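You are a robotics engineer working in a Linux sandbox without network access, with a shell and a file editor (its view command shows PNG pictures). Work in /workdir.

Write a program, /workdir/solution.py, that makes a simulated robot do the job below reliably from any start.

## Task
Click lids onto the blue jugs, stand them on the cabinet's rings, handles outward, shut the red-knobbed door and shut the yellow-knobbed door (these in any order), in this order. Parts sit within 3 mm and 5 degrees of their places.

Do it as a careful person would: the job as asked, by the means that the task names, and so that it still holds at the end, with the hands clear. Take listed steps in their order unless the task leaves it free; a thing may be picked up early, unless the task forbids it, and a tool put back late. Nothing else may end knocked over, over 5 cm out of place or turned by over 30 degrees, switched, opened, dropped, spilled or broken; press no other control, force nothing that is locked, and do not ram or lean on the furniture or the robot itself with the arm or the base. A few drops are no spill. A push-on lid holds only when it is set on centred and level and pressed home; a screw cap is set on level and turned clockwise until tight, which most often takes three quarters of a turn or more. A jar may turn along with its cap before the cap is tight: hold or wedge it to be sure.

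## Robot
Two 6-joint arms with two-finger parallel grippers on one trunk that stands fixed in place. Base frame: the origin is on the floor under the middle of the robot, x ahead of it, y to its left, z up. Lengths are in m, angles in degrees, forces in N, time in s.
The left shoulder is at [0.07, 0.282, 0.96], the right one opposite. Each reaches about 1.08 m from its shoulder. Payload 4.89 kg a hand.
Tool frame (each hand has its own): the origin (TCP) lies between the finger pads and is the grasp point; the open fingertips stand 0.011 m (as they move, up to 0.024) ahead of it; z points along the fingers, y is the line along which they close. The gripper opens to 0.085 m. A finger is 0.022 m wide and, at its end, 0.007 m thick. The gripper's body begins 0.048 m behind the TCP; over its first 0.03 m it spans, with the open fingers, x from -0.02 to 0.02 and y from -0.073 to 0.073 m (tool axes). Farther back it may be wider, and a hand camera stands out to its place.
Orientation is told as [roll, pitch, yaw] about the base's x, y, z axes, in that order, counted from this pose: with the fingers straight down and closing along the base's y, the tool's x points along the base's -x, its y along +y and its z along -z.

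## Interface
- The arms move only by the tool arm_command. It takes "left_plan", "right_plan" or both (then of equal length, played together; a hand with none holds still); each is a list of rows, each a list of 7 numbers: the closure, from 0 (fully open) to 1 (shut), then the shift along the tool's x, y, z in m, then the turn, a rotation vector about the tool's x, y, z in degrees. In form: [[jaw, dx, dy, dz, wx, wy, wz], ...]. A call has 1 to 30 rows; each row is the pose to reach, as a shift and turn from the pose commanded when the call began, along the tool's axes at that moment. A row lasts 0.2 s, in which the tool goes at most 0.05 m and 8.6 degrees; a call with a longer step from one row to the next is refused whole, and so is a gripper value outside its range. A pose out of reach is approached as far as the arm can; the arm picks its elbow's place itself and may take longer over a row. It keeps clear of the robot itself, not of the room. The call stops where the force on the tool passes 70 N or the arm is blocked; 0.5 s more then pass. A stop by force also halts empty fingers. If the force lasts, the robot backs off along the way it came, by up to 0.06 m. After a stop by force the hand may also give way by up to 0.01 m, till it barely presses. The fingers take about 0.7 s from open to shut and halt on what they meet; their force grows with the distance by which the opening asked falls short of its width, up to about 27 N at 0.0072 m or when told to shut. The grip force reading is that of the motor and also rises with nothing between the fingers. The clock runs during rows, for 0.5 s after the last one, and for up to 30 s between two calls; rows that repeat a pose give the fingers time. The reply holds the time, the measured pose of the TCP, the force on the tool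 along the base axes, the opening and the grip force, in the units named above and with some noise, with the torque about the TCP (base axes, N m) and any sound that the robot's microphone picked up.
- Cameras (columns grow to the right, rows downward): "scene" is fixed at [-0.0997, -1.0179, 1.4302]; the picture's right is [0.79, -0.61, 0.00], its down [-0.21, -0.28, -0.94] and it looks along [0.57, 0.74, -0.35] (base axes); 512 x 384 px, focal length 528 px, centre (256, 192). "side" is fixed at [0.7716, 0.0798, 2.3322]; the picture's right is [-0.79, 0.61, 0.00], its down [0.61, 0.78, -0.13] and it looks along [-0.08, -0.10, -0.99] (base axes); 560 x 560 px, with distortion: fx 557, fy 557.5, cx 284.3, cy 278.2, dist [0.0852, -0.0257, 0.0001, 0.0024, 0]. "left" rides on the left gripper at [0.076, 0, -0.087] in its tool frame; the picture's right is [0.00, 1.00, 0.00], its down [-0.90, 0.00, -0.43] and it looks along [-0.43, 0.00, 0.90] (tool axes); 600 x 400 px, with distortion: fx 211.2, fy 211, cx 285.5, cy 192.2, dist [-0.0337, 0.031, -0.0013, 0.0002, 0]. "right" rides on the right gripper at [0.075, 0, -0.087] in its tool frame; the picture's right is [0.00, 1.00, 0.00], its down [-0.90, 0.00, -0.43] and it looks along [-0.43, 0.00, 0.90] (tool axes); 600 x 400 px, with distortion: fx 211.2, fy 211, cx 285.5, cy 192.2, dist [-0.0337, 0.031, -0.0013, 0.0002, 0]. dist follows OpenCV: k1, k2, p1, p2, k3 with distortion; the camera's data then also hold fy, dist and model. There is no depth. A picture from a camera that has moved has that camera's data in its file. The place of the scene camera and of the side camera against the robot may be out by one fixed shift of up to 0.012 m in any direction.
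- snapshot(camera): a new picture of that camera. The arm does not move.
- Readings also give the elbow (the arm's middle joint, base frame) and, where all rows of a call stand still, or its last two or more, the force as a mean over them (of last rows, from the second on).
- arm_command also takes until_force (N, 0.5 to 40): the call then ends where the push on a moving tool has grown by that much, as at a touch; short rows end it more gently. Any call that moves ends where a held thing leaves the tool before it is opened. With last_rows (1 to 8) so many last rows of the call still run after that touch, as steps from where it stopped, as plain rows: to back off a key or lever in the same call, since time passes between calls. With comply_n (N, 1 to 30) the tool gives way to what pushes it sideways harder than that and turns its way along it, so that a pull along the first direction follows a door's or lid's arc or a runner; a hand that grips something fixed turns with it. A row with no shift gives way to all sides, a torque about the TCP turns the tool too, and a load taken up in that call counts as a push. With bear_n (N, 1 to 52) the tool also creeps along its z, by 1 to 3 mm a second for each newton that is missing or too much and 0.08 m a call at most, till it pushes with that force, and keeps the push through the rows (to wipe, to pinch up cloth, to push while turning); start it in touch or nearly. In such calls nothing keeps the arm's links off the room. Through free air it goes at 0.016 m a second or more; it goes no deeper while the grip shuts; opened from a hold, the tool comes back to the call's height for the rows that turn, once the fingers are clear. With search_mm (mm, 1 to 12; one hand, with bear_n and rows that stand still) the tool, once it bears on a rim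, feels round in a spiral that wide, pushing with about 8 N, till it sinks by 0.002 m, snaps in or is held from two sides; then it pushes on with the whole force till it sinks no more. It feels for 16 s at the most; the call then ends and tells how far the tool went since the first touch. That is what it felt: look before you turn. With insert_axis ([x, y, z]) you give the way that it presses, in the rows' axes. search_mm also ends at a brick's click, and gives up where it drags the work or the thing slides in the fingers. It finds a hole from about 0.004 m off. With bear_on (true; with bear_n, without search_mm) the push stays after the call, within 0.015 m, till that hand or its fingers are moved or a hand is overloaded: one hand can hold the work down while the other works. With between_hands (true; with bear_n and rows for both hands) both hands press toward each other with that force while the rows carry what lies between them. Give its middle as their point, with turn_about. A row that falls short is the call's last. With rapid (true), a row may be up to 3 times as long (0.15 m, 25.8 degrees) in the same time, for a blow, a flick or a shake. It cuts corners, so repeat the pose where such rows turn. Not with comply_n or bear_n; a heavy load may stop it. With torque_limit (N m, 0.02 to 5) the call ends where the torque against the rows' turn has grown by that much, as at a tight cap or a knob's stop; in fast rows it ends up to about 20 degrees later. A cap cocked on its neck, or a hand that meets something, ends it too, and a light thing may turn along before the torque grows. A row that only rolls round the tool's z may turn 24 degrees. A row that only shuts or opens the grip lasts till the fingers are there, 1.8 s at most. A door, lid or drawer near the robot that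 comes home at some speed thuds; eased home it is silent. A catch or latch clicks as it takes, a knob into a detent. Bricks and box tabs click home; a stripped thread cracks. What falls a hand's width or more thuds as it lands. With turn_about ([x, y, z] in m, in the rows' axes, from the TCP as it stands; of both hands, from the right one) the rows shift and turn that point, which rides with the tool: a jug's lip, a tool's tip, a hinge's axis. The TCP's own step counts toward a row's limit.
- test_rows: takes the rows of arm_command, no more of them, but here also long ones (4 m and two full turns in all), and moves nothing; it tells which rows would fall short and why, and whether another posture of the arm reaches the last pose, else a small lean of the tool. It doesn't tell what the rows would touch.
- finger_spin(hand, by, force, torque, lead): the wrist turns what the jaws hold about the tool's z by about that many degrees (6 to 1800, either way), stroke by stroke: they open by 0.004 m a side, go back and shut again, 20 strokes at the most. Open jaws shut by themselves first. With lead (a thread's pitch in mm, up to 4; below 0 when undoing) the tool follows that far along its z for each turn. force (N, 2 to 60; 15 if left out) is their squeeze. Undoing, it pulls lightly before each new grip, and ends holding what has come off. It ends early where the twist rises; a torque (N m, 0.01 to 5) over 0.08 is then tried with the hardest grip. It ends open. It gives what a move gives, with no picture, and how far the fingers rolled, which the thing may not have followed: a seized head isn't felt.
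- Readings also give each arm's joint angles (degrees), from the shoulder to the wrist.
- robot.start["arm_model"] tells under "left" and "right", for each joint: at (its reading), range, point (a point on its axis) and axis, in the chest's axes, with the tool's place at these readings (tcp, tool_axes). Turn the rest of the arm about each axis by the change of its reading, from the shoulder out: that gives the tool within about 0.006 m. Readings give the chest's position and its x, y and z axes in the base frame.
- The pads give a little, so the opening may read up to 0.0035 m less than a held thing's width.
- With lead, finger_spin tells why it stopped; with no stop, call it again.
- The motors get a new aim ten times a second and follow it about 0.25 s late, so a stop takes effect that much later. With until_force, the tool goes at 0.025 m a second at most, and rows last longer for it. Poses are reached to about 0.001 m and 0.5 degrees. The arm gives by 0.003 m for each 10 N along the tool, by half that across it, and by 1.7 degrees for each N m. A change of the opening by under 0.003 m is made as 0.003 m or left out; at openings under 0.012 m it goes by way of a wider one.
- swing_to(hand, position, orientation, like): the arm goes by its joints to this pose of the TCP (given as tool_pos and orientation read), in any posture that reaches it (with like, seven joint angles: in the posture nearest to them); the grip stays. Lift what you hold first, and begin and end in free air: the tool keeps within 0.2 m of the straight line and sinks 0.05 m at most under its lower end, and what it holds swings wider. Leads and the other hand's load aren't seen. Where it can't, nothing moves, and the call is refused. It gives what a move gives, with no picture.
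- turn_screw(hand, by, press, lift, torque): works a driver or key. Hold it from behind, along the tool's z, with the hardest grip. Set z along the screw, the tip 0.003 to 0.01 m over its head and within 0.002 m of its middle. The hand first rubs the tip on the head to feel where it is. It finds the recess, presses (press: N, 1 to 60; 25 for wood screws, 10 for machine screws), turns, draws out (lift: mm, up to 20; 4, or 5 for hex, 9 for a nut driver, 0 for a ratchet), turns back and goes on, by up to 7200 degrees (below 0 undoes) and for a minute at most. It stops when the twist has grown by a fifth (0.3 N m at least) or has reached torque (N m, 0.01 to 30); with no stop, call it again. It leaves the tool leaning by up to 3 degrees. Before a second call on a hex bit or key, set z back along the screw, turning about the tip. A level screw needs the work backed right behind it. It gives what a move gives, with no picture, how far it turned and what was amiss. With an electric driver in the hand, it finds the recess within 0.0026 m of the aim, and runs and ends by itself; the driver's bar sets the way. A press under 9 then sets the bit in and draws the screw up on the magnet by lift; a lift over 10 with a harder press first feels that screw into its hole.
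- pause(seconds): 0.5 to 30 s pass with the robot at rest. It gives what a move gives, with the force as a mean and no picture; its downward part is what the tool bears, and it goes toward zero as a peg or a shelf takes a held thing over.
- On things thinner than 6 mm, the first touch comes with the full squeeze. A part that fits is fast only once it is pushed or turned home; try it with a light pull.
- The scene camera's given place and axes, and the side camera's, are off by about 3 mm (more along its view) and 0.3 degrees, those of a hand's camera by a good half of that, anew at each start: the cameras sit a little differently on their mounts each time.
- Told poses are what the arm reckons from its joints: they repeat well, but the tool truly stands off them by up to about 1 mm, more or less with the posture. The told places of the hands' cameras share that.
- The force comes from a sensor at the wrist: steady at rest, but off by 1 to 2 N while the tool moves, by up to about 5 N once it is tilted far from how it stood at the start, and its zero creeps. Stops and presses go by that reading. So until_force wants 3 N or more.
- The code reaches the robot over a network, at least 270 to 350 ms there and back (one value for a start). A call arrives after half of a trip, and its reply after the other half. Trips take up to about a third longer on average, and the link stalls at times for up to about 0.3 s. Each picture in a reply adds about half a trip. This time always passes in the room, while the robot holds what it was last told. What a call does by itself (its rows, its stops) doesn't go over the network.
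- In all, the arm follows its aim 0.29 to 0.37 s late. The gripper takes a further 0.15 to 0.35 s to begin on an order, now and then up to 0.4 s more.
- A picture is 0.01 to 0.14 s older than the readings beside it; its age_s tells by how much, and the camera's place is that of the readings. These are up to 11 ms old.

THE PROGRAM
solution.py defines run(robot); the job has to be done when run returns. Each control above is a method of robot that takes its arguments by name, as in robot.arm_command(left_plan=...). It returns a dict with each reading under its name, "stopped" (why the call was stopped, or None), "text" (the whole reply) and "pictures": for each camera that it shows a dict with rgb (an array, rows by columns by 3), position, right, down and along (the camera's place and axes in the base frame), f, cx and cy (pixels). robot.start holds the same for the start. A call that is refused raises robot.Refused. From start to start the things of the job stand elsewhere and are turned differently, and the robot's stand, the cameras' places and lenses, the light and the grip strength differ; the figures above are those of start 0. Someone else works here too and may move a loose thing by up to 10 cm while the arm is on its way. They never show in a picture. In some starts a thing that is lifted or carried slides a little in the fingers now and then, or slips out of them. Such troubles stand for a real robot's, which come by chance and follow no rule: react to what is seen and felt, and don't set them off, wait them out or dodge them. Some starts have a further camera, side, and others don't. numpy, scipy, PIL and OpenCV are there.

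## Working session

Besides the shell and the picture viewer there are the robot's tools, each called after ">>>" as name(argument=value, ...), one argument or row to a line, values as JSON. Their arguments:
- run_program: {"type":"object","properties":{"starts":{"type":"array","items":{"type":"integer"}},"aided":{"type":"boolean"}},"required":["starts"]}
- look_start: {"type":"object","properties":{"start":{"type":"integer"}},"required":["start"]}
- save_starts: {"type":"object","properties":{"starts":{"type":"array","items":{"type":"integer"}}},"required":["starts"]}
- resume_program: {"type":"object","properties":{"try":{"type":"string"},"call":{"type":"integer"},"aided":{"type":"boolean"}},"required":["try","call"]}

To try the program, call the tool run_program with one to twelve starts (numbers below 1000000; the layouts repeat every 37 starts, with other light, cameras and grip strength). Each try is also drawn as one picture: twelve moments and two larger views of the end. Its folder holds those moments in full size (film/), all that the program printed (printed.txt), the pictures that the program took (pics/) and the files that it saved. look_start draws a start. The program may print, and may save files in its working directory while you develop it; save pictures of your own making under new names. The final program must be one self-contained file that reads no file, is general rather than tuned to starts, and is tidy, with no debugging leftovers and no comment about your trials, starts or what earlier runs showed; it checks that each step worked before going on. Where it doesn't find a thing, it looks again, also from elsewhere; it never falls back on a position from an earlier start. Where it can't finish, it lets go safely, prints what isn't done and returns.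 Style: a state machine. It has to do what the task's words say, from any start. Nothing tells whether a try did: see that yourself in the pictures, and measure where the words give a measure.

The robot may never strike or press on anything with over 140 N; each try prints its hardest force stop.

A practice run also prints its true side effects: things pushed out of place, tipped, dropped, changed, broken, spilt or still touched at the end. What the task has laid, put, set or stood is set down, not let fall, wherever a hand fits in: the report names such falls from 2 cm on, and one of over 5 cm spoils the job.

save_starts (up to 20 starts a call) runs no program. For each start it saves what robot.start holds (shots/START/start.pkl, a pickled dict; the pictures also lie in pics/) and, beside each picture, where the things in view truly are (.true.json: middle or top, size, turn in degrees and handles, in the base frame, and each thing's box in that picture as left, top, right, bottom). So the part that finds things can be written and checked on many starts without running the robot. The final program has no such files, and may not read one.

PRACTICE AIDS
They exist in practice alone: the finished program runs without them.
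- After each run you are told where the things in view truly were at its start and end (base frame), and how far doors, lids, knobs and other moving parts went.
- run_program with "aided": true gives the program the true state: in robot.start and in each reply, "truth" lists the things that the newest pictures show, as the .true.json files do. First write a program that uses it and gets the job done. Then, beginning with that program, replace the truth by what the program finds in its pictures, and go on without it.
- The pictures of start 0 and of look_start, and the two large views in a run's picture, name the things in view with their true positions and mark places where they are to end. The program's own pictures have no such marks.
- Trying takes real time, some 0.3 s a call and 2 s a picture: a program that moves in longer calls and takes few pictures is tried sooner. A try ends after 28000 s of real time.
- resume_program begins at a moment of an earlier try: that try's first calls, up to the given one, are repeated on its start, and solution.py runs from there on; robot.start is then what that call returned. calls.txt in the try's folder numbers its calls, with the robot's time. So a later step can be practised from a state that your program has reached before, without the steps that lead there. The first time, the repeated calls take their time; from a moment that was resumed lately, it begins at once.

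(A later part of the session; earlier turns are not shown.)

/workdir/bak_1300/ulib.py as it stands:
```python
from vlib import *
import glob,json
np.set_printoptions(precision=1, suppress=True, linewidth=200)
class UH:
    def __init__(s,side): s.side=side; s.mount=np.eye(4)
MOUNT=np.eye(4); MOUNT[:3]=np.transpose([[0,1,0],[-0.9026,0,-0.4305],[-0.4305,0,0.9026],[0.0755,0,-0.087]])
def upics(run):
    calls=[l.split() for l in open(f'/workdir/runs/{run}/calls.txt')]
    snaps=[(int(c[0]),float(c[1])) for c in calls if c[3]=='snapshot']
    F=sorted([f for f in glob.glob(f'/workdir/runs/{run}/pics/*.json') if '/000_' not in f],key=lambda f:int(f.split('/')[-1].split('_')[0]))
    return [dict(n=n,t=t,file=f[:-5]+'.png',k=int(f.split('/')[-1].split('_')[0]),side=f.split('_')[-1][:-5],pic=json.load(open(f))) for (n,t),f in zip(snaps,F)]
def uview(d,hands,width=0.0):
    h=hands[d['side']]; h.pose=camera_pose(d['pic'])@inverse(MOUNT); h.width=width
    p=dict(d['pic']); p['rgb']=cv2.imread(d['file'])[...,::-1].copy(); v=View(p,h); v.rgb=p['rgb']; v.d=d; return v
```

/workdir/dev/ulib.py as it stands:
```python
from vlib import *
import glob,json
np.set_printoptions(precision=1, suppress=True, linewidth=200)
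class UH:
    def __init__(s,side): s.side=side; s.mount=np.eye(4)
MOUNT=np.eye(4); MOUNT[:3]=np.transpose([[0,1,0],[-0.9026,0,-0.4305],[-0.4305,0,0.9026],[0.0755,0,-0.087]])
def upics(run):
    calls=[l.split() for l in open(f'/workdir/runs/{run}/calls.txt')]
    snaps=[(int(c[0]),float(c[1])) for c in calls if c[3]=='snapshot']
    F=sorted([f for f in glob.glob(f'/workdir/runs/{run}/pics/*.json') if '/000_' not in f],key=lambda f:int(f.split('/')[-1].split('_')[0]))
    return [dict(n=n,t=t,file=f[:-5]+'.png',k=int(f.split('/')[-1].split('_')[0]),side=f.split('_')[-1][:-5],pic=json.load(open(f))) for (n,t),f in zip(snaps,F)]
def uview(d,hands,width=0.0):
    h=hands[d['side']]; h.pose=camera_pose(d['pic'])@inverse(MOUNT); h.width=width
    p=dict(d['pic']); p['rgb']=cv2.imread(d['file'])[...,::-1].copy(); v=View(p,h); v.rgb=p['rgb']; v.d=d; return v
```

```bash
cd /workdir/dev; cat p7_job.py
```

```text
# ------------------------------------------------------------------------------- the state machine


class Job:
    """Each state is a method that returns the next state; any Trouble leads to recover."""

    MOST_TROUBLES = 16
    MOST_MOVES = 36
    MOST_STUCK = 7
    SEEN = 0.33  # the least support of a fit that counts as seeing the thing
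    GONE = 0.25
    AJAR = 6.0
    CENTRED = 0.0013
    AREAS = ((0.08, -0.11), (0.30, 0.05), (0.45, -0.05), (0.6, 0.03))
    SEAT_OFFSETS = np.r_[np.zeros((1, 3)), circle(0.0016, 0.0, 6)[[0, 3, 1, 4, 2, 5]]]

    def __init__(self, robot):
        readings = dict(robot.start)
        chest = shift(*readings['chest position'])
        chest[:3, :3] = np.transpose(readings['chest axes'])
        self.hands = [Hand(robot, side, readings, chest) for side in ('left', 'right')]
        self.scene = Scene()
        self.planner = Planner(self.scene, self.hands, trunk_solids(chest, [hand.kinematics for hand in self.hands]))
        self.move = None
        self.calibrated = False
        self.shut = set()
        self.tries = Counter()

    def run(self):
        state = self.find_cabinet
        while state is not None:
            try:
                state = state()
            except Trouble as trouble:
                print(f'{state.__name__}: {trouble}')
                self.tries['trouble'] += 1
                state = self.recover if self.tries['trouble'] < self.MOST_TROUBLES else self.finish

    # ----- steps that several states share

    def reach(self, hand, goal):
        """Parks the other hand and takes this one to the goal; False if there is no way to it."""
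        for other in self.hands:
            if other is not hand and not other.parked:
                if not other.follow(self.planner.route(other, other.park)):
                    raise Trouble(f'the {other.side} arm has no way out')
        return hand.follow(self.planner.route(hand, goal))

    def travel(self, hand, goal):
        if not self.reach(hand, goal):
            raise Trouble(f'there is no way for the {hand.side} arm')

    def look(self, hand):
        """A new view, in which the things that are not being handled have to be where they were."""
        view = hand.look()
        handled = () if self.move is None else (self.move.thing, self.move.onto)
        arms = [solid for other in self.hands if other is not hand for solid in other.kinematics.solids(other.pose)]
        loose = self.scene.lids + [jug for jug in self.scene.jugs if not jug.placed]
        for thing in loose if self.scene.surveyed else ():
            near = np.linalg.norm(thing.middle - view.camera[:3, 3]) < 0.5
            if thing not in handled and near and view.sees(thing.middle + circle(0.02, 0.0, 4)).all():
                found = fit_resting([view], thing, self.scene.screens((thing,)) + arms, NEAR)
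                if found.count > 50 and found.support < self.GONE:
                    thing.missed = True
                    raise Trouble(f'a {thing.name} nearby has left its place')
        return view

    def look_from(self, hand, poses):
        """The view from the first of the poses that the hand gets to, in a list; empty if it gets to none."""
        with contextlib.suppress(Shortfall):
            if not any(self.reach(hand, pose) for pose in poses[:4]):
                return []
        return [self.look(hand)]

    def close_looks(self, thing):
        """Views of a thing from near by and from two sides, by the hand that is nearer to it."""
        hand = min(self.hands, key=lambda hand: np.linalg.norm(hand.kinematics.base - thing.middle))
        away = heading_of(thing.middle - hand.kinematics.base)
        return [view for side in (50.0, -50.0) for view in self.look_from(hand, self.planner.viewpoints(
            hand, thing.middle + circle(0.045, 0.0, 8), 0.3, 20.0, away + side, without=(thing,)))]

    def locate(self, thing, views):
        """Measures where a resting thing is; the newest view has to show it."""
        screens = self.scene.screens((thing,))
        before, thing.pose = thing.pose, fit_again(views, thing, screens).pose
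        if fit_resting(views[-1:], thing, screens, NARROW).support < self.SEEN:
            thing.pose, thing.missed = before, True
            raise Trouble(f'a {thing.name} is not where it was')

    def read_doors(self, views):
        for colour in DOOR_SIDE:
            angle = door_angle(views, self.scene, colour)
            if angle is not None and (angle > self.AJAR or colour not in self.shut):
                self.scene.doors[colour] = angle
                self.shut.discard(colour)

    def check_hold(self):
        """Measures how the load lies in the fingers; returns the view."""
        hand, thing, grasp = self.move.hand, self.move.thing, self.move.grasp
        if hand.width < grasp.width - 0.006:
            raise Trouble('the fingers are empty')
        view = self.look(hand)
        found = fit_held(view, thing, self.scene.screens((thing,)))
        if found.support >= self.SEEN:
            thing.pose, hand.held = found.pose, inverse(hand.pose) @ found.pose
        elif grasp.kind != 'stub':  # pinched at the ends of its tab, a lid is squeezed out of its shape
            raise Trouble('the load is not seen in the fingers')
        distance, angle = gap(grasp.tool, inverse(hand.held))
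        has_to_fit = self.move.onto is not None or self.scene.inside(self.move.target[:3, 3])
        if has_to_fit and max(distance / 0.009, angle / 10.0) > 1.0 + 0.5 * thing.failures[hand, grasp.kind]:
            raise Trouble(f'the {thing.name} has shifted in the fingers and needs a new grip')
        return view

    def true_grasp(self):
        return replace(self.move.grasp, tool=inverse(self.move.hand.held))

    def trails_foot(self):
        """Whether the load is a jug that has swung as it was lifted from its stand, and still hangs over that."""
        hand, jug = self.move.hand, self.move.thing
        lifted = shift(z=Planner.LIFT) @ jug.left[-1] @ self.move.grasp.tool
        return (isinstance(jug, Jug) and gap(hand.aim, lifted)[0] < 0.005
                and tilt_of(jug.left[-1]) < 3.0 and 12.0 < tilt_of(jug.pose) < 35.0)

    def lower(self, pose):
        """Lets the load down to a pose until it is borne."""
        hand = self.move.hand
        hand.go(hand.holding(shift(z=0.012) @ pose), 0.08, tolerance=0.0006)
        hand.feel(hand.holding(shift(z=-0.007) @ pose), 3.5, 0.0012)
        if hand.load.pose[2, 3] > pose[2, 3] + 0.008:
            raise Trouble(f'the {hand.load.name} does not come down to its place')

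    def let_go(self):
        """Opens the fingers and draws the hand back."""
        hand = self.move.hand
        hand.load = None
        hand.grip(self.move.grasp.opening)
        hand.go(hand.aim @ shift(z=-Planner.WAY_IN), 0.1)

    def doors_in_the_way(self):
        return [colour for colour, angle in self.scene.doors.items() if self.scene.free_swing(colour) > angle + 10.0]

    def swing_door(self, colour, angle):
        """Pushes a door round with shut fingertips; returns the hand and whether it was stopped on the way."""
        for hand, poses in self.planner.door_sweeps(colour, angle)[:10]:
            hand.grip(0.0)
            if self.reach(hand, shift(z=Planner.WAY_IN) @ poses[0]):
                if hand.feel(poses[0], 5.0) > 0.008:
                    raise Trouble(f'the fingers met something beside the {colour}-knobbed door')
                return hand, hand.send(poses[1:], until_force=12.0)
        raise Trouble(f'the {colour}-knobbed door is out of reach')

    def check_door(self, hand, colour):
        """Takes a look at a door's knob to see how the door stands."""
        knob = apply(self.scene.door_frame(colour), KNOB) + circle(0.02, 0.0, 4)
        self.read_doors(self.look_from(hand, self.planner.viewpoints(
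            hand, knob, 0.27, 28.0, heading_of(self.scene.cabinet[:3, 1]), hand.aim, (colour,))))

    def leave_door_at(self, colour, angle):
        hand, touched = self.swing_door(colour, angle)
        hand.go(shift(z=Planner.WAY_IN) @ hand.aim, 0.1)
        self.scene.doors[colour] = angle
        self.shut.discard(colour)
        self.check_door(hand, colour)
        if touched or abs(self.scene.doors[colour] - angle) > 8.0:
            raise Trouble(f'the {colour}-knobbed door did not swing as far as it should')

    def ring_as_seen(self, view):
        """The pose of the jug on the ring that it is bound for, by the rings that a view shows."""
        return cabinet_as_seen([view], self.scene) @ inverse(self.scene.cabinet) @ self.move.target

    def on_ring(self, jug):
        """Whether a jug is to be left as it stands: squarely on a ring, or near it after many tries."""
        off = inverse(self.scene.nearest_ring(jug)) @ jug.pose
        distance, angle = np.hypot(*off[:2, 3]), abs(heading_of(off[:3, 0]))
        if distance < 0.004 and angle < 4.5:
            return True
        if jug.failures['ring'] < 3 or distance > 0.012 or angle > 15.0:
            return False
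        print(f'A jug seems to stand {1000 * distance:.0f} mm and {angle:.0f} degrees off its place.')
        return True

    # ----- states

    def find_cabinet(self):
        for heading, lean in ((-15.0, 28.0), (15.0, 20.0), (-45.0, 20.0), (-15.0, 40.0)):
            views = []
            for hand in self.hands:
                hand.grip(0.0)
                pose = hand_pose((0.52, 0.24 * hand.outward, 1.2), heading * hand.outward, lean)
                views += self.look_from(hand, [pose])
            self.scene.cabinet = find_cabinet(views) if views else None
            if self.scene.cabinet is not None:
                self.read_doors(views)
                return self.survey
        return self.finish

    def survey(self):
        """Looks over the table from above, from further sides as long as a jug or a lid is missing."""
        scene, views = self.scene, []
        jugs, lids = scene.jugs + scene.lost, scene.lids
        scene.jugs, scene.lids, scene.surveyed = [], [], False
        rings = np.concatenate([apply(scene.ring(index), circle(0.045, 0.0, 6)) for index in range(JUG_COUNT)])
        inward = heading_of(scene.cabinet[:3, 1])
        for swing, tilt, spread in ((0.0, 34.0, 1.0), (60.0, 20.0, 1.15), (-60.0, 45.0, 0.85)):
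            for hand in self.hands:
                hand.grip(0.0)
                sights = [] if self.calibrated else [(rings, 0.47, 64.0, inward), (rings, 0.42, 34.0, 70.0),
                                                     (rings, 0.42, 34.0, -70.0)]
                for x, y in self.AREAS:
                    area = np.r_[circle(0.07, 0.02, 6), circle(0.07, 0.1, 6)] + (-hand.outward * spread * x, y, 0.0)
                    sights.append((apply(scene.cabinet, area), 0.43, tilt, inward + swing))
                for sight in sights:
                    views += self.look_from(hand, self.planner.viewpoints(hand, *sight))
            if not self.calibrated:
                self.calibrated = calibrate(views, scene, self.hands).support > self.SEEN
            self.read_doors(views)
            merits = take_stock(views, scene, jugs, lids)
            doubtful = [thing for thing, merit in merits.items()
                        if thing not in jugs + lids and (merit < SURE or not thing.upright)]
            if doubtful:
                views += [view for thing in doubtful for view in self.close_looks(thing)]
                merits = take_stock(views, scene, jugs, lids)
            sure = [thing for thing, merit in merits.items() if merit > SURE]
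            if len(sure) + sum(jug.clicked for jug in scene.jugs) == 2 * JUG_COUNT:
                break
        scene.surveyed, cabinet = True, cabinet_as_seen(views, scene)
        if gap(cabinet, scene.cabinet)[0] > 0.002:
            scene.cabinet = cabinet
        return self.choose

    def choose(self):
        if sum(jug.placed for jug in self.scene.jugs) == JUG_COUNT:
            return self.inspect
        self.move = None
        if self.doors_in_the_way() and self.tries['open'] < 4:
            return self.open_door
        self.tries['move'] += 1
        if self.tries['move'] > self.MOST_MOVES:
            return self.finish
        self.move = self.planner.next_move()
        if self.move is None:
            self.tries['stuck'] += 1
            if self.tries['stuck'] > self.MOST_STUCK:
                return self.finish
            if self.tries['stuck'] % 3 != 1:
                self.move = self.planner.clearing_move()
        if self.move is None:
            raise Trouble('no move is left that would help')
        return self.approach if self.move.door is None else self.make_way

    def make_way(self):
        """Swings a door away from the thing that is to be taken."""
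        self.leave_door_at(*self.move.door)
        return self.approach

    def approach(self):
        """Finds the thing anew, from above and then from where the fingers start in."""
        hand, thing, grasp = self.move.hand, self.move.thing, self.move.grasp
        back = grasp.tool @ shift(z=-Planner.WAY_IN)
        hand.grip(grasp.opening)
        views = self.look_from(hand, self.planner.viewpoints(
            hand, thing.middle + circle(0.045, 0.0, 8), 0.27, 14.0, near=thing.pose @ back, without=(thing,)))
        if views:
            self.locate(thing, views)
        self.travel(hand, thing.pose @ back)
        self.locate(thing, views + [self.look(hand)])
        hand.go(thing.pose @ back, 0.1)
        return self.take

    def take(self):
        hand, thing, grasp = self.move.hand, self.move.thing, self.move.grasp
        expected = thing.pose
        short = hand.feel(expected @ grasp.tool, 6.0)
        askew = short > 0.008
        if askew and (isinstance(thing, Jug) or grasp.kind != 'tab' or short > 0.025):
            raise Trouble('the fingers met something on their way in')
        if askew:
            expected = hand.pose @ inverse(grasp.tool)
        else:
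            view = self.look(hand)
            self.locate(thing, [view])
            moved, sight = (thing.pose - expected)[:3, 3], unit(thing.middle - view.camera[:3, 3])
            if np.linalg.norm(moved - 0.5 * (moved @ sight) * sight) > 0.006:  # one view tells depth less well
                raise Trouble('the thing has moved from between the fingers')
        thing.pose = expected
        hand.grip(0.0)
        if grasp.kind == 'tab' and hand.width > (TAB_WIDTH + TAB_LENGTH) / 2:
            self.let_go()
            thing.turn_tab(90.0)
            return self.choose
        if not grasp.width - 0.006 < hand.width < (TAB_LENGTH if grasp.kind == 'stub' else grasp.width) + 0.006:
            thing.missed = True
            raise Trouble('the fingers did not close on the thing')
        hand.load, hand.held = thing, inverse(hand.pose) @ expected
        thing.left.append(expected)
        for pose in self.planner.way_out(expected):
            hand.go(hand.holding(pose), 0.07)
        if askew:
            raise Trouble('the lid lay askew and needs a new grip')
        self.check_hold()
        if self.trails_foot():
            raise Trouble('the jug has swung in the fingers and needs a new grip')
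        return self.carry

    def carry(self):
        hand, thing, target, onto = self.move.hand, self.move.thing, self.move.target, self.move.onto
        self.travel(hand, hand.holding(self.planner.way_out(target)[-1]))
        self.check_hold()
        if self.planner.prices(hand, thing, [self.true_grasp()], target, (onto,))[0, 0] == np.inf:
            raise Trouble('the load has swung too far in the fingers')
        if onto is not None:
            return self.seat_lid
        return self.shelve if self.scene.inside(target[:3, 3]) else self.set_down

    def set_down(self):
        hand, thing = self.move.hand, self.move.thing
        self.lower(self.move.target)
        self.let_go()
        thing.pose = self.move.target
        if isinstance(thing, Lid):
            thing.upright = True
            thing.missed = self.move.grasp.kind != 'tab'
        if thing.missed:
            return self.recover
        self.locate(thing, [self.look(hand)])
        return self.choose

    def seat_lid(self):
        """Finds the jug's mouth past the lid and lets the lid down into it, a little aside where it meets the rim."""
        hand, jug, heading = self.move.hand, self.move.onto, heading_of(self.move.target[:3, 0])
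        jug.failures[hand, 'seat'] += 1

        def over_seat(height, aside=(0.0, 0.0, 0.0)):
            return hand.holding(standing(*jug.pose[:3, 3] + (LID_SEAT + height) * Z, heading) @ shift(*aside))

        mouth_points = apply(jug.pose, circle(JUG_RIM_RADIUS, JUG_HEIGHT, 16))
        views = self.look_from(hand, self.planner.past_load(self.check_hold(), mouth_points))
        if views:
            self.locate(jug, views)
        self.travel(hand, over_seat(Planner.SEAT_LIFT))
        self.locate(jug, views + [self.check_hold()])
        if not self.scene.steady(jug):
            raise Trouble('the jug stands too near an edge')
        for aside in self.SEAT_OFFSETS:
            hand.go(over_seat(0.026, aside), 0.05, tolerance=0.0007)
            if hand.feel(over_seat(-0.004, aside), 4.0, 0.0015) < 0.015:
                return self.press_lid
        hand.go(over_seat(Planner.SEAT_LIFT), 0.06)
        raise Trouble("the lid does not go into the jug's mouth")

    def press_lid(self):
        """Presses the lid home; without a snap, a lift tells whether it holds."""
        hand, lid, jug = self.move.hand, self.move.thing, self.move.onto
        snapped = hand.press_down('snap', 36.0)
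        seated = hand.aim
        lidded = replace(jug, tab=wrap(heading_of(lid.pose[:3, 0]) - heading_of(jug.pose[:3, 0])))
        if not snapped:
            hand.go(shift(z=Planner.SEAT_LIFT) @ seated, 0.06)
            views, screens = [self.look(hand)], self.scene.screens((jug,))
            lifted = replace(lidded, pose=shift(z=Planner.SEAT_LIFT) @ jug.pose)
            if fit_resting(views, jug, screens).support > fit_resting(views, lifted, screens).support:
                raise Trouble('the lid has not clicked on')
            hand.feel(seated, 4.0, 0.002)
        jug.tab, jug.clicked = lidded.tab, True
        self.scene.lids.remove(lid)
        self.let_go()
        self.locate(jug, [self.look(hand)])
        return self.choose

    def shelve(self):
        """Takes the jug into the cabinet and stands it on its ring as the camera sees that."""
        hand = self.move.hand
        raised, outside = self.planner.way_out(self.move.target)
        hand.go(hand.holding(outside), 0.08)
        if hand.feel(hand.holding(raised), 6.0) > 0.008:
            raise Trouble('the jug met something on its way into the cabinet')
        self.lower(self.ring_as_seen(self.check_hold()))
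        hand.load = None
        self.tries['slide'] = 0
        return self.centre

    def centre(self):
        """Frees the jug to see how its foot stands in the ring, and slides it until it is in the middle."""
        hand, jug = self.move.hand, self.move.thing
        hand.grip(self.move.grasp.opening)
        view = self.look(hand)
        ring = self.ring_as_seen(view)
        offset = foot_offset(view, ring)
        if offset is not None and np.hypot(*offset) > self.CENTRED and self.tries['slide'] < 5:
            self.tries['slide'] += 1
            hand.grip(0.0)
            hand.feel(shift(*-ring[:3, :2] @ offset) @ hand.aim, 8.0, 0.001)
            return self.centre
        self.let_go()
        jug.pose = ring
        self.locate(jug, [self.look(hand)])
        if offset is not None and gap(jug.pose, ring)[0] < 0.007:
            jug.pose[:3, 3] = apply(self.move.target, (*offset, 0.0))
        jug.failures['ring'] += 1
        jug.placed = self.on_ring(jug)
        return self.choose if gap(ring, self.move.target)[0] < 0.005 else self.survey

    def inspect(self):
        """Makes sure from above, before the doors are shut, that every jug stands on its ring."""
        scene, views = self.scene, []
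        self.move = None
        tops = np.concatenate([apply(jug.pose, [(r, 0.0, JUG_HEIGHT) for r in (-0.04, 0.08)]) for jug in scene.jugs])
        for hand in self.hands:
            hand.grip(0.0)
            views += self.look_from(hand, self.planner.viewpoints(hand, tops, 0.28, 0.0, without=scene.jugs))
        for jug in scene.jugs if views else ():
            self.locate(jug, views)
            jug.placed = self.on_ring(jug)
        return self.shut_door if all(jug.placed for jug in scene.jugs) else self.choose

    def open_door(self):
        """Pushes the doors that have swung into the way back open."""
        self.tries['open'] += 1
        for colour in self.doors_in_the_way():
            self.leave_door_at(colour, self.scene.free_swing(colour))
        return self.choose

    def shut_door(self):
        """Eases the next door shut with the fingertips, until they feel it home."""
        scene = self.scene
        colour = next((colour for colour in DOOR_SIDE if colour not in self.shut), None)
        if colour is None:
            return self.finish
        hand, touched = self.swing_door(colour, 0.0)
        outward = scene.door_frame(colour, 0.0)[:3, 1]
        if not touched:
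            hand.feel(shift(*-0.014 * outward) @ hand.aim, 5.0, 0.0015)
        fingers = finger_spheres(0.0)
        ajar = clearance_of(apply(hand.pose[None], fingers[:, :3]), fingers[:, 3], scene.door_solids(colour, 0.0))[0]
        hand.go(shift(*0.02 * outward) @ hand.aim, 0.06)
        hand.go(shift(z=Planner.WAY_IN) @ hand.aim, 0.1)
        if ajar > 0.004:
            raise Trouble(f'the {colour}-knobbed door did not go home')
        scene.doors[colour] = 0.0
        self.shut.add(colour)
        self.check_door(hand, colour)
        if colour not in self.shut:
            raise Trouble(f'the {colour}-knobbed door has come open again')
        return self.shut_door

    def put_away(self):
        """Sets the load down at the nearest free place, or straight below where there is no way to one."""
        hand = self.move.hand
        self.back_off(hand)
        refuges = self.planner.refuges(hand, self.true_grasp())
        refuge = next(itertools.islice(refuges, self.tries['refuge'], None), None)
        self.tries['refuge'] += 1
        if refuge is None:
            if hand.feel(shift(z=-0.45) @ hand.aim, 4.0) < 0.005:
                raise Trouble('there is nothing to set the load on')
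        else:
            *inner, outer = self.planner.way_out(refuge)
            self.travel(hand, hand.holding(outer))
            for pose in inner:
                hand.feel(hand.holding(pose), 6.0)
            self.lower(refuge)
            hand.load.pose = refuge
        hand.load.missed = refuge is None
        self.let_go()

    def stand_back(self):
        """Rolls a swung jug upright on the edge of its foot, and slides it back to where it stood."""
        hand, jug = self.move.hand, self.move.thing
        stood = jug.left[-1]
        tool = stood @ self.move.grasp.tool
        tool[:3, 3] = hand.holding(stood)[:3, 3]
        dragged = (jug.pose - stood)[:2, 3]
        hand.feel(shift(*dragged) @ tool, 15.0, 0.003)
        hand.feel(tool, 8.0, 0.003)
        jug.pose = shift(*(hand.pose - tool)[:2, 3]) @ stood
        self.let_go()

    def free_hands(self):
        """Sets down what a hand still holds and takes both hands out of the work."""
        if self.move is not None:
            hand = self.move.hand
            if hand.load is not None and hand.width <= self.move.grasp.width - 0.006:
                hand.load.missed, hand.load = True, None
            elif hand.load is not None and self.trails_foot():
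                self.stand_back()
            elif hand.load is not None:
                self.put_away()
            hand.grip(self.move.grasp.opening)
        self.tries['refuge'] = 0
        for hand in self.hands:
            if not hand.parked:
                self.back_off(hand)
        self.travel(self.hands[0], self.hands[0].park)

    def back_off(self, hand):
        for _ in range(4):
            pose = self.planner.way_back(hand)
            if pose is None:
                break
            hand.feel(pose, 10.0)

    def recover(self):
        if self.scene.cabinet is None:
            return self.find_cabinet
        if self.move is not None:
            self.move.thing.failures[self.move.hand, self.move.grasp.kind] += 1
        self.free_hands()
        self.move = None
        return self.survey

    def finish(self):
        """Leaves the hands empty and clear, and tells what is not done."""
        try:
            if self.scene.cabinet is not None:
                self.free_hands()
        except Trouble as trouble:
            print(f'the hands are not clear: {trouble}')
        jugs = self.scene.jugs
        for count, what in ((sum(jug.clicked for jug in jugs), 'without a lid'),
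                            (sum(jug.placed for jug in jugs), 'not on a ring')):
            if count < JUG_COUNT:
                print(f'Not done: {JUG_COUNT - count} of {JUG_COUNT} jugs {what}.')
        for colour in DOOR_SIDE:
            if colour not in self.shut:
                print(f'Not done: the {colour}-knobbed door is not shut.')


def run(robot):
    Job(robot).run()
```

```bash
cd /workdir/dev; cat p2_world.py; cat offplan.py
```

```text
# ------------------------------------------------------------------------------ the scene's model


@dataclass(eq=False)
class Solid:
    """A box with half sizes, grown by a radius in its own x and y."""
    pose: np.ndarray
    half: tuple
    radius: float = 0.0
    support: bool = False

    def distance(self, points):
        pose = self.pose.astype(np.float32)
        out = np.abs((points - pose[:3, 3]) @ pose[:3, :3]) - np.float32(self.half)
        x, y, z = out[..., 0], out[..., 1], out[..., 2]
        flat = (np.hypot(np.maximum(x, 0), np.maximum(y, 0))
                + np.minimum(np.maximum(x, y), 0) - np.float32(self.radius))
        return np.hypot(np.maximum(flat, 0), np.maximum(z, 0)) + np.minimum(np.maximum(flat, z), 0)


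def box(frame, x, y, z, support=False):
    low, high = np.sort(np.array([x, y, z], float), axis=1).T
    return Solid(frame @ shift(*(low + high) / 2), tuple((high - low) / 2), 0.0, support)


def drum(frame, radius, low, high):
    return Solid(frame @ shift(z=(low + high) / 2), (0.0, 0.0, (high - low) / 2), radius)


def rod(a, b, radius):
    frame = shift(*a)
    frame[:3, :3] = Rotation.align_vectors([b - a], [Z])[0].as_matrix()
    return drum(frame, radius, -radius, np.linalg.norm(b - a) + radius)


@dataclass(eq=False)
class Lid:
    pose: np.ndarray
    upright: bool = True  # whether it stands level on a top
    failures: Counter = field(default_factory=Counter)  # by hand and kind of grasp
    left: list = field(default_factory=list)  # the poses that it was taken from
    missed: bool = False  # it may well not be at its pose any more
    name = 'lid'

    @property
    def middle(self):
        return apply(self.pose, [0.0, 0.0, LID_FLANGE])

    def turn_tab(self, degrees):
        self.pose = self.pose @ turn(Z, degrees)

    def solids(self):
        return [drum(self.pose, LID_RADIUS, 0.0, 0.029),
                box(self.pose, (-TAB_LENGTH / 2, TAB_LENGTH / 2), (-TAB_WIDTH / 2, TAB_WIDTH / 2),
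                    (0.029, LID_HEIGHT))]

    def spheres(self):
        return np.c_[np.r_[circle(0.032, 0.012, 12), [[0.0, 0.0, 0.012]]], np.full(13, 0.0125)]


@dataclass(eq=False)
class Jug:
    pose: np.ndarray
    tab: float = None  # the turn of its lid's tab from the handle; None without a lid
    clicked: bool = False
    placed: bool = False
    failures: Counter = field(default_factory=Counter)
    left: list = field(default_factory=list)
    missed: bool = False
    name = 'jug'

    @property
    def upright(self):
        return tilt_of(self.pose) < 30.0

    @property
    def lidded(self):
        return self.tab is not None

    @property
    def middle(self):
        return apply(self.pose, [0.0, 0.0, JUG_HEIGHT / 2])

    def turn_tab(self, degrees):
        self.tab = (self.tab or 0.0) + degrees

    def seat(self):
        """The pose of its lid in its own frame."""
        return standing(0.0, 0.0, LID_SEAT, self.tab or 0.0)

    def solids(self):
        half = HANDLE_WIDTH / 2
        parts = [drum(self.pose, jug_radius(0.07), 0.0, 0.07),
                 drum(self.pose, JUG_RIM_RADIUS + 0.001, 0.07, JUG_HEIGHT),
                 box(self.pose, (0.04, 0.084), (-half, half), (0.13, 0.145)),
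                 box(self.pose, (0.072, 0.087), (-half, half), (0.045, 0.13))]
        return parts + (Lid(self.pose @ self.seat()).solids() if self.lidded else [])

    def spheres(self):
        parts = [[[0.0, 0.0, h, jug_radius(h)] for h in (0.037, 0.06, 0.083, 0.104)],
                 np.c_[circle(0.024, 0.012, 8), np.full(8, 0.012)],
                 np.c_[circle(0.032, 0.136, 10), np.full(10, 0.015)],
                 [[r, 0.0, h, 0.011] for r, h in HANDLE[1:, :2]]]
        if self.lidded:
            parts.append([[0.0, 0.0, LID_SEAT + 0.03, 0.02]])
        return np.concatenate(parts)


def collide(one, other):
    """Whether two supposed things of a kind can't both be there."""
    a, b = (moved(thing.pose, thing.spheres()) for thing in (one, other))
    return (np.linalg.norm(one.middle - other.middle) < 0.02
            or (cdist(a[:, :3], b[:, :3]) - a[:, 3:] - b[:, 3]).min() < -0.012)


@dataclass
class Scene:
    cabinet: np.ndarray = None
    doors: dict = field(default_factory=lambda: dict.fromkeys(DOOR_SIDE, DOOR_STOP))
    jugs: list = field(default_factory=list)
    lids: list = field(default_factory=list)
    lost: list = field(default_factory=list)  # the jugs that the last survey did not find again
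    surveyed: bool = True

    def local(self, points):
        return apply(inverse(self.cabinet), points)

    def door_frame(self, colour, angle=None):
        """Origin at the hinge's foot, x along the door, y out of its outer face (mirrored for one door)."""
        side = DOOR_SIDE[colour]
        angle = self.doors[colour] if angle is None else angle
        return (self.cabinet @ shift(side * CABINET_HALF_WIDTH) @ turn(Z, side * angle)
                @ np.diag([-side, -1.0, 1.0, 1.0]))

    def door_solids(self, colour, angle=None):
        frame = self.door_frame(colour, angle)
        along, out, up = KNOB
        return [box(frame, (0.0, DOOR_WIDTH), (0.0, DOOR_THICKNESS), (0.0, CABINET_HEIGHT)),
                box(frame, (along - 0.013, along + 0.013), (0.0, out + 0.008), (up - 0.013, up + 0.013))]

    def free_swing(self, colour, goal=DOOR_OPEN):
        """The angle nearest to the goal that a door can be swung to without pushing a jug or a lid."""
        spheres = np.concatenate([np.zeros((0, 4))] + [moved(thing.pose, thing.spheres())
                                                       for thing in self.jugs + self.lids])
        angles = np.linspace(self.doors[colour], goal, 30)
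        rooms = np.array([clearance_of(spheres[None, :, :3], spheres[:, 3], self.door_solids(colour, angle))[0]
                          for angle in angles])
        pushing = (rooms[1:] < 0.003) & (rooms[1:] < rooms[:-1])
        return angles[pushing.argmax()] if pushing.any() else goal

    def ring(self, index):
        """The pose of a jug that stands on a ring with its handle outward."""
        return self.cabinet @ standing(*RING_SPOTS[index], CABINET_FLOOR, -90.0)

    def nearest_ring(self, jug):
        return min(map(self.ring, range(JUG_COUNT)), key=lambda ring: gap(ring, jug.pose)[0])

    def free_rings(self, jug):
        """The numbers of the rings that no other jug stands on."""
        return [index for index in range(JUG_COUNT)
                if all(gap(self.ring(index), other.pose)[0] > 0.05 for other in self.jugs if other is not jug)]

    def inside(self, points):
        x, y, _ = np.moveaxis(self.local(points), -1, 0)
        return (abs(x) < CABINET_HALF_WIDTH) & (0.0 < y) & (y < CABINET_DEPTH)

    def top_under(self, points, radius=0.0):
        """The height of what a thing with a foot of that radius stands on at each point."""
        x, y, _ = np.moveaxis(self.local(points), -1, 0)
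        on_board = (abs(x) < BOARD_X + radius) & (BOARD_Y[0] - radius < y) & (y < BOARD_Y[1] + radius)
        return self.cabinet[2, 3] + self.inside(points) * CABINET_FLOOR - ~on_board * BOARD_THICKNESS

    def edge_toll(self, points):
        """What it costs to carry a thing through each point: much near and beyond the table's edge."""
        _, y, z = np.moveaxis(self.local(points), -1, 0)
        return 8.0 * special.expit((TABLE_EDGE + 0.25 * z - y) / 0.025)

    def rests(self, thing):
        """Whether a thing's pose has it down on a top."""
        spheres = moved(thing.pose, thing.spheres())
        return (spheres[:, 2] - spheres[:, 3] - self.top_under(spheres[:, :3])).min() < 0.008

    def off_things(self, points):
        """How far each point is from the jugs and lids."""
        distances = [solid.distance(points) for thing in self.jugs + self.lids for solid in thing.solids()]
        return np.min([np.ones(np.shape(points)[:-1])] + distances, axis=0)

    def steady(self, jug):
        """Whether a jug stands well away from the board's edge, so that it can be pressed on."""
        tops = self.top_under(apply(jug.pose, circle(0.02, 0.0, 8)))
        return jug.upright and tilt_of(jug.pose) < 3.0 and np.ptp(tops) == 0.0

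    def walls(self):
        frame, wide, inner = self.cabinet, CABINET_HALF_WIDTH, CABINET_HALF_WIDTH - CABINET_WALL
        depth, height = (0.0, CABINET_DEPTH), (0.0, CABINET_HEIGHT)
        return [box(frame, (-wide, -inner), depth, height), box(frame, (inner, wide), depth, height),
                box(frame, (-wide, wide), (CABINET_DEPTH - 0.008, CABINET_DEPTH), height)]

    def has_room_for(self, thing):
        """Whether a supposed thing stays out of the furniture and the doors, or nearly."""
        spheres = moved(thing.pose, thing.spheres())
        fixed = self.walls() + [solid for solid in self.furniture() if solid.support]
        doors = [self.door_solids(colour)[0] for colour in DOOR_SIDE]
        return all(clearance_of(spheres[None, :, :3], spheres[:, 3], solids)[0] > -leeway
                   for solids, leeway in ((fixed, 0.013), (doors, 0.016)))

    def screens(self, without=()):
        """What may hide a thing from a camera."""
        rail = box(self.cabinet, (-CABINET_HALF_WIDTH, CABINET_HALF_WIDTH), (0.0, CABINET_WALL),
                   (CABINET_HEIGHT - 0.013, CABINET_HEIGHT))
        doors = [self.door_solids(colour)[0] for colour in DOOR_SIDE if colour not in without]
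        things = [solid for thing in self.jugs + self.lids if thing not in without for solid in thing.solids()[:2]]
        return self.walls() + [rail] + doors + things

    def furniture(self):
        """The cabinet, what it stands on, and the parts of the room that the arms keep out of."""
        frame, wide, table = self.cabinet, CABINET_HALF_WIDTH, -BOARD_THICKNESS
        back = max([0.27] + [self.local(thing.middle)[1] + 0.12 for thing in self.jugs + self.lids])
        return self.walls() + [
            box(frame, (-wide, wide), (0.0, CABINET_DEPTH), (CABINET_HEIGHT - 0.013, CABINET_HEIGHT)),
            box(frame, (-wide, wide), (0.0, CABINET_DEPTH), (-0.1, CABINET_FLOOR), support=True),
            box(frame, (-BOARD_X, BOARD_X), BOARD_Y, (-0.1, 0.0), support=True),
            box(frame, (-BOARD_X, BOARD_X), (BOARD_Y[1] - 0.01, BOARD_Y[1]), (0.0, 0.012), support=True),
            box(frame, (-1.5, 1.5), (TABLE_EDGE, 1.0), (-0.7, table), support=True),
            box(frame, (-0.45, 1.5), (back, 1.0), (table, 0.22)),
            box(frame, (-1.5, -0.45), (back + 0.02, 1.0), (table, 0.03)),
            box(frame, (0.60, 1.5), (-1.5, TABLE_EDGE), (-0.7, 1.5))]

    def solids(self, without=()):
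        if self.cabinet is None:
            return [box(np.eye(4), (0.3, 2.0), (-2.0, 2.0), (0.0, 1.02))]
        solids = self.furniture()
        if not self.surveyed:
            solids.append(box(self.cabinet, (-1.0, 1.0), (TABLE_EDGE, 0.3), (0.0, LID_SEAT + LID_HEIGHT)))
        for colour in DOOR_SIDE:
            if colour not in without:
                solids += self.door_solids(colour)
        for thing in self.jugs + self.lids:
            if thing not in without:
                solids += thing.solids()
        return solids


def clearance_of(points, radii, solids):
    """For each set of spheres, the least distance to the solids (cut off at 0.06 m)."""
    points, radii = points.astype(np.float32), radii.astype(np.float32)
    least = np.full(len(points), 0.06, np.float32)
    if not points.size:
        return least
    middle = (points.min(axis=1) + points.max(axis=1)) / 2
    extent = (np.linalg.norm(points - middle[:, None], axis=2) + radii).max(axis=1)
    for solid in solids:
        near = np.flatnonzero(solid.distance(middle) - extent < least)
        if near.size:
            least[near] = np.minimum(least[near], (solid.distance(points[near]) - radii).min(axis=1))
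    return least


# ------------------------------------------------------------------------------ the robot's model

FULL_OPENING = 0.085


def tip_reach(opening):
    """How far the fingertips stand ahead of the TCP."""
    return np.sqrt(0.0571 ** 2 - (opening / 2 - 0.005) ** 2) - 0.0325


def finger_spheres(opening):
    half, tip = opening / 2, tip_reach(opening)
    elbow = np.interp(opening, [0.0, 0.045, FULL_OPENING], [0.056, 0.061, 0.063]), tip - 0.096
    knuckle = half + 0.024, tip - 0.052
    one = np.concatenate([
        [[x, half + 0.0055, tip - back, 0.0058] for x in (-0.0055, 0.0055) for back in (0.005, 0.017, 0.03)],
        [[0.0, half + 0.012, tip - 0.042, 0.012]],
        *[beads((x, *knuckle), (x, *elbow), 0.009, 4) for x in (-0.009, 0.009)]])
    return np.r_[one, one * [1, -1, 1, 1]]


HAND_SPHERES = np.concatenate([
    beads((0, -0.02, -0.07), (0, 0.02, -0.07), 0.024, 3),
    beads((0, 0, -0.105), (0, 0, -0.205), 0.042, 5),
    beads((0.083, 0, -0.101), (0.05, 0, -0.118), 0.02, 2),
    [[-0.043, y, z, 0.017] for y in (-0.01, 0.01) for z in (-0.096, -0.112)]])


class Kinematics:
    """Closed-form inverse kinematics of one arm, with the elbow up and the wrist not flipped."""

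    def __init__(self, model, chest):
        points = apply(chest, model['point'])
        across = unit(chest[:3, :3] @ model['axis'][1])
        self.sign = np.sign(model['axis'][0][2])
        self.base = points[0]

        def flat(vector):
            return np.linalg.norm(vector - (vector @ across) * across)

        tcp, fingers = apply(chest, model['tcp']), chest[:3, :3] @ model['tool_axes'][2]
        link = unit(chest[:3, :3] @ model['axis'][5])
        self.upper, self.fore = flat(points[3] - points[1]), flat(points[4] - points[3])
        self.link = abs((tcp - points[4]) @ link)
        self.tool = (tcp - points[5]) @ fingers
        self.offset = (points[5] - self.base) @ across
        self.limits = np.delete(np.array(model['range']), 2, axis=0) + [6.0, -6.0]
        self.limits[1:3, 0] = -45.0, 14.0
        self.limits[4] = 20.0, 143.0

    def solve(self, poses):
        """Joint angles, whether they are allowed, and the arm's corner points for each pose."""
        fingers = poses[:, :3, 2]
        wrist = poses[:, :3, 3] - self.tool * fingers - self.base
        out = np.hypot(wrist[:, 0], wrist[:, 1])
        swing = np.arctan2(wrist[:, 1], wrist[:, 0]) - np.arcsin(np.clip(self.offset / out, -1, 1))
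        ahead = np.stack([np.cos(swing), np.sin(swing), 0 * swing], 1)
        across = np.cross(Z, ahead)
        link = unit(np.cross(fingers, across))
        joint = wrist - self.link * link
        reach, height = np.sum(joint * ahead, 1), joint[:, 2]
        cosine = (reach ** 2 + height ** 2 - self.upper ** 2 - self.fore ** 2) / (2 * self.upper * self.fore)
        elbow = np.arccos(np.clip(cosine, -1, 1))
        shoulder = np.arctan2(reach, height) - np.arctan2(self.fore * np.sin(elbow),
                                                          self.upper + self.fore * np.cos(elbow))

        def about(axis, a, b):
            return np.arctan2(np.sum(np.cross(a, b) * axis, 1), np.sum(a * b, 1))

        angles = np.degrees(np.stack([
            self.sign * swing, shoulder, elbow,
            shoulder + elbow - np.arctan2(np.sum(link * ahead, 1), link[:, 2]) + np.pi / 2,
            np.pi / 2 - self.sign * about(link, np.cross(across, link), fingers),
            self.sign * about(fingers, -link, poses[:, :3, 0])], 1))
        angles[:, 3] = wrap(angles[:, 3] - 100.0) + 100.0
        allowed = np.all((angles > self.limits[:, 0]) & (angles < self.limits[:, 1]), 1) & (out > 0.19)
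        bend = self.upper * (np.sin(shoulder)[:, None] * ahead + np.cos(shoulder)[:, None] * Z)
        inward = self.offset * across
        corners = self.base + np.stack([inward, bend + inward, bend, joint - 1.1 * inward,
                                        joint - 0.02 * link, wrist + 0.02 * link], 1)
        return angles, allowed, corners

    @staticmethod
    def spheres(corners):
        """The middles and radii of spheres round the upper arm, the forearm and the wrist."""
        rows = [(0, 1, 0.062, 6), (2, 3, 0.052, 8), (3, 4, 0.048, 4), (4, 5, 0.048, 4)]
        points = [np.linspace(corners[:, a], corners[:, b], count, axis=1) for a, b, _, count in rows]
        return np.concatenate(points, 1), np.concatenate([np.full(n, r) for _, _, r, n in rows])

    def solids(self, pose):
        corners = self.solve(pose[None])[2][0]
        return [rod(corners[a], corners[a + 1], 0.085) for a in range(5)] + [
            drum(pose, 0.1, -self.tool - 0.06, 0.03)]


def trunk_solids(chest, arms):
    return [box(chest, (-0.1, 0.155), (-0.55, 0.55), (-0.22, -0.155)), drum(chest, 0.07, -1.0, 1.0)] + [
        drum(shift(*arm.base), 0.095, -0.17, 0.1) for arm in arms]


class Space:
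    """Where one arm, with its fingers' opening and its load, can go among solids."""

    MARGIN = 0.022

    def __init__(self, kinematics, solids, trunk, opening, load=None):
        self.kinematics, self.solids, self.trunk = kinematics, solids, trunk
        self.fingers = finger_spheres(opening)
        self.load = np.zeros((0, 4)) if load is None else load

    def clearance(self, poses, touching=False):
        """The room left at each pose, -1 where it is out of reach. With touching, the load and
        the fingers may come down to what supports things."""
        _, allowed, corners = self.kinematics.solve(poses)
        room = np.full(len(poses), -1.0)
        poses, corners = poses[allowed], corners[allowed]
        arm, arm_radii = self.kinematics.spheres(corners)
        solids = self.solids + self.trunk
        upright = [solid for solid in solids if not solid.support]
        hand = apply(poses, HAND_SPHERES[:, :3])
        load = apply(poses, self.load[:, :3])
        parts = [clearance_of(arm[:, 1:6], arm_radii[1:6], self.solids),
                 clearance_of(arm[:, 6:], arm_radii[6:], solids),
                 clearance_of(hand, HAND_SPHERES[:, 3], solids),
                 clearance_of(apply(poses, self.fingers[:, :3]), self.fingers[:, 3],
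                              upright if touching else solids),
                 clearance_of(load, self.load[:, 3], upright if touching else solids)]
        ends = np.concatenate([hand, load[:, :4]], 1)
        radii = np.r_[HAND_SPHERES[:, 3], self.load[:4, 3]]
        own = np.linalg.norm(ends[:, :, None] - arm[:, None, :13], axis=3) - radii[:, None] - arm_radii[:13]
        room[allowed] = np.min(parts + [own.min(axis=(1, 2), initial=1.0)], axis=0)
        return room

    def line_room(self, a, b, touching=False):
        """The poses on the straight way from a to b and the room at each; -1 where a joint would jump."""
        poses = np.concatenate([a[None], between(a, b, 0.012, 3.0)])
        angles, allowed, _ = self.kinematics.solve(poses)
        if not allowed[1:].all() or np.abs(np.diff(angles, axis=0)).max() > 15.0:
            return poses, np.full(len(poses), -1.0)
        return poses, self.clearance(poses, touching)

    def blocked(self, a, b):
        """Whether the hand or the load plainly runs into a solid between poses a and b; one of them is many."""
        probes = np.r_[HAND_SPHERES[[1, 4]], self.load[:1]]
        points = np.linspace(*np.broadcast_arrays(apply(a, probes[:, :3]), apply(b, probes[:, :3])), 12, axis=1)
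        return clearance_of(points[:, 1:-1].reshape(len(points), -1, 3), np.tile(probes[:, 3], 10), self.solids) < -0.01

    def length(self, a, b, toll):
        """How long the straight ways from a to b count, with the toll for where the load passes."""
        distance, angle = gap(a, b)
        if toll is None:
            return np.hypot(distance, 0.002 * angle)
        here, there = (pose[..., :3, :] @ np.r_[self.load[:, :3].mean(axis=0), 1.0] for pose in (a, b))
        tolls = [toll(here + part * (there - here)) for part in np.arange(0.1, 1.0, 0.2)]
        return np.hypot(distance, 0.002 * angle) + distance * np.mean(tolls, axis=0)

    def route(self, start, goal, toll=None):
        """Way points to the goal, with two corners at most and room to spare; None if there are none."""
        ends = np.array([start, goal])
        end_room = self.clearance(ends)
        if end_room[1] < 0.0:
            return None

        def free(a, b):
            poses, room = self.line_room(a, b)
            distance, angle = gap(poses[:, None], ends[None])
            needed = (end_room - 0.002 + 0.1 * (distance + 0.001 * angle)).min(axis=1)
            return bool(np.all(room[1:] >= np.clip(needed[1:], -0.01, self.MARGIN)))

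        if free(start, goal):
            return [goal]
        nodes = self.corners(start, goal)
        if not len(nodes):
            return None
        first, last = (np.where(self.blocked(end, nodes), np.inf, self.length(end, nodes, toll)) for end in ends)
        cost = first[:, None] + self.length(nodes[:, None], nodes[None], toll) + last[None] + 0.05
        cost[np.diag_indices(len(nodes))] -= 0.05
        cost[gap(nodes[:, None], nodes[None])[1] > 170.0] = np.inf
        leaves, arrives = {}, {}
        for _ in range(1500):
            i, j = np.unravel_index(np.argmin(cost), cost.shape)
            if cost[i, j] == np.inf:
                break
            if i not in leaves:
                leaves[i] = free(start, nodes[i])
                cost[i, self.blocked(nodes[i], nodes) if leaves[i] else slice(None)] = np.inf
            elif j not in arrives:
                arrives[j] = free(nodes[j], goal)
                cost[:, j] += 0.0 if arrives[j] else np.inf
            elif i == j or free(nodes[i], nodes[j]):
                return [nodes[i], goal] if i == j else [nodes[i], nodes[j], goal]
            else:
                cost[i, j] = np.inf
        return None

    def corners(self, start, goal, count=260):
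        """Free poses to route through; they keep the load as level as it is at one of the ends."""
        rng = np.random.default_rng(0)
        nodes = []
        for end in (start, goal):
            inward = unit((self.kinematics.base - end[:3, 3]) * [1, 1, 0])
            for up, back in itertools.product((0.0, 0.05, 0.1, 0.16, 0.23, 0.27, 0.3), (-0.05, 0.0, 0.08, 0.16)):
                nodes += [shift(*(up * Z + back * inward)) @ end, shift(z=up) @ end @ shift(z=-back - 0.05)]
        low = np.minimum(start[:3, 3], goal[:3, 3]) - [0.25, 0.25, 0.0]
        high = np.maximum(start[:3, 3], goal[:3, 3]) + [0.12, 0.2, 0.3]
        for _ in range(4 * count):
            end = (start, goal)[rng.integers(2)]
            if not len(self.load) and rng.random() < 0.3:
                end = FINGERS_DOWN
            node = turn(Z, rng.choice([0.0, rng.normal(0.0, 40.0), rng.uniform(-180.0, 180.0)])) @ end
            node[:3, 3] = rng.uniform(low, high)
            nodes.append(node)
        nodes = np.array(nodes)
        return nodes[self.clearance(nodes) > self.MARGIN][:count]


from lib import *
import sys,time
class H:
    def __init__(s,side,st):
        s.side=side; s.kinematics=Kinematics(st['arm_model'][side],shift(*st['chest position'])); sg=1 if side=='left' else -1
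        s.park=s.pose=hand_pose(s.kinematics.base+[0.36,0.14*sg,0.24],sg*15)
def desc(S,m):
    if m is None: return 'NONE'
    t=m.target; l=S.local(t[:3,3]); tool=m.thing.pose@m.grasp.tool
    if m.onto is not None: return '%s-LID%.0f'%(m.hand.side[0],180-tilt_of(tool))
    if S.inside(t[:3,3]): return '%s-RING%.0f'%(m.hand.side[0],180-tilt_of(tool))
    return '%s-%s%s%.0f>%.0f(%.2f,%.2f%s)'%(m.hand.side[0],'L'*isinstance(m.thing,Lid),m.grasp.kind,180-tilt_of(tool),180-tilt_of(t@m.grasp.tool),l[0],l[1],'' if tilt_of(t)<10 else ',t%.0f'%tilt_of(t))
def setup(n):
    s,T=load(n); S=truth_scene(T); hands=[H('left',s),H('right',s)]
    return S,Planner(S,hands,trunk_solids(shift(*s['chest position']),[h.kinematics for h in hands]))
def simulate(S,P):
    out=[]
    for it in range(16):
        if all(j.placed for j in S.jugs): return out,True
        m=P.next_move() or (out.append('CLEAR') or P.clearing_move()); out.append(desc(S,m))
        if m is None: break
        if m.door: out.append('DOOR %s %.0f'%m.door)
        if (S.doors.update({m.door[0]:m.door[1]}) if m.door else 0) or P.overhang(m)>0.01: out[-1]+='!EDGE'
        if m.door: S.doors[m.door[0]]=112.0
        if m.onto is not None:
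            S.lids.remove(m.thing); m.onto.tab=heading_of((inverse(m.onto.pose)@m.target)[:3,0]); m.onto.clicked=True
        else:
            m.thing.left.append(m.thing.pose)
            if isinstance(m.thing,Jug): m.thing.placed=bool(S.inside(m.target[:3,3]))
            m.thing.pose=m.target
            if isinstance(m.thing,Lid) and tilt_of(m.target)<90:
                m.thing.upright=True; p=m.target[:3,3]; m.thing.pose=standing(*p[:2],S.top_under(p),heading_of(m.target[:3,1]))
    return out,False
if __name__=='__main__':
  for n in map(int,sys.argv[1:]):
    S,P=setup(n); t=time.time(); out,ok=simulate(S,P)
    print(n,'OK' if ok else 'FAIL',len(out),'%.0fs'%(time.time()-t),*out,flush=True)
```

```bash
cd /workdir/dev; ls ../runs | grep 042; cat ../runs/042_start360/printed.txt | head -60; ls ../runs/042_start360 ../runs/042_start360/film; cat upic.py
```

```text
042_start345
042_start351
042_start352
042_start353
042_start354
042_start355
042_start356
042_start357
042_start358
042_start359
042_start360
042_start361
carry: the lid has slipped out of the fingers
carry: the lid has slipped out of the fingers
carry: the jug has slipped out of the fingers
choose: no move is left that would help
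choose: no move is left that would help
choose: no move is left that would help
choose: no move is left that would help
choose: no move is left that would help
choose: no move is left that would help
choose: no move is left that would help
Not done: 1 of 3 jugs without a lid.
Not done: 1 of 3 jugs not on a ring.
Not done: the red-knobbed door is not shut.
Not done: the yellow-knobbed door is not shut.
../runs/042_start360:
calls.txt
film
film.png
pics
printed.txt
solution.py

../runs/042_start360/film:
00_0s.png
01_59s.png
02_138s.png
03_250s.png
04_396s.png
05_641s.png
06_1021s.png
07_1282s.png
08_1594s.png
09_2124s.png
10_2671s.png
11_3161s.png
from ulib import *
D={d['k']:d for d in upics(sys.argv[1])}; ims=[]
for k in map(int,sys.argv[2].split(',')):
    im=bright(cv2.imread(D[k]['file'])[...,::-1].copy()).copy(); cv2.putText(im,'%d %.0fs #%d'%(k,D[k]['t'],D[k]['n']),(5,18),0,0.6,(255,255,0),1); ims.append(im)
    print(k,np.round(D[k]['pic']['position'],3)*1000,np.array(D[k]['pic']['along'])*100)
montage(ims,3 if len(ims)>4 else 2)
```

```bash
cd /workdir/dev; grep -n -i "slip\|left the\|thud\|heard" ../runs/042_start360/calls.txt | head -30; python3 - <<'E'
from ulib import *
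D=upics('042_start360')
for d in D:
    if 276<=d['k']<=292: print(d['k'],d['t'],d['n'],d['file'].split('/')[-1],np.round(d['pic']['position'],3))
E
sed -n 1,5p ../runs/042_start360/calls.txt; cat ulib.py
```

```text
276 570.8 237 276_right.png [ 0.6 -0.   1.1]
280 576.6 240 280_right.png [ 0.4 -0.1  0.8]
283 582.1 243 283_right.png [ 0.5 -0.1  0.8]
286 587.0 246 286_right.png [ 0.5 -0.1  0.9]
1 2.9 s arm_command
2 6.3 s arm_command
3 8.9 s arm_command
4 9.2 s snapshot
5 11.4 s arm_command
from vlib import *
import glob,json
np.set_printoptions(precision=1, suppress=True, linewidth=200)
class UH:
    def __init__(s,side): s.side=side; s.mount=np.eye(4)
MOUNT=np.eye(4); MOUNT[:3]=np.transpose([[0,1,0],[-0.9026,0,-0.4305],[-0.4305,0,0.9026],[0.0755,0,-0.087]])
def upics(run):
    calls=[l.split() for l in open(f'/workdir/runs/{run}/calls.txt')]
    snaps=[(int(c[0]),float(c[1])) for c in calls if c[3]=='snapshot']
    F=sorted([f for f in glob.glob(f'/workdir/runs/{run}/pics/*.json') if '/000_' not in f],key=lambda f:int(f.split('/')[-1].split('_')[0]))
    return [dict(n=n,t=t,file=f[:-5]+'.png',k=int(f.split('/')[-1].split('_')[0]),side=f.split('_')[-1][:-5],pic=json.load(open(f))) for (n,t),f in zip(snaps,F)]
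def uview(d,hands,width=0.0):
    h=hands[d['side']]; h.pose=camera_pose(d['pic'])@inverse(MOUNT); h.width=width
    p=dict(d['pic']); p['rgb']=cv2.imread(d['file'])[...,::-1].copy(); v=View(p,h); v.rgb=p['rgb']; v.d=d; return v
```

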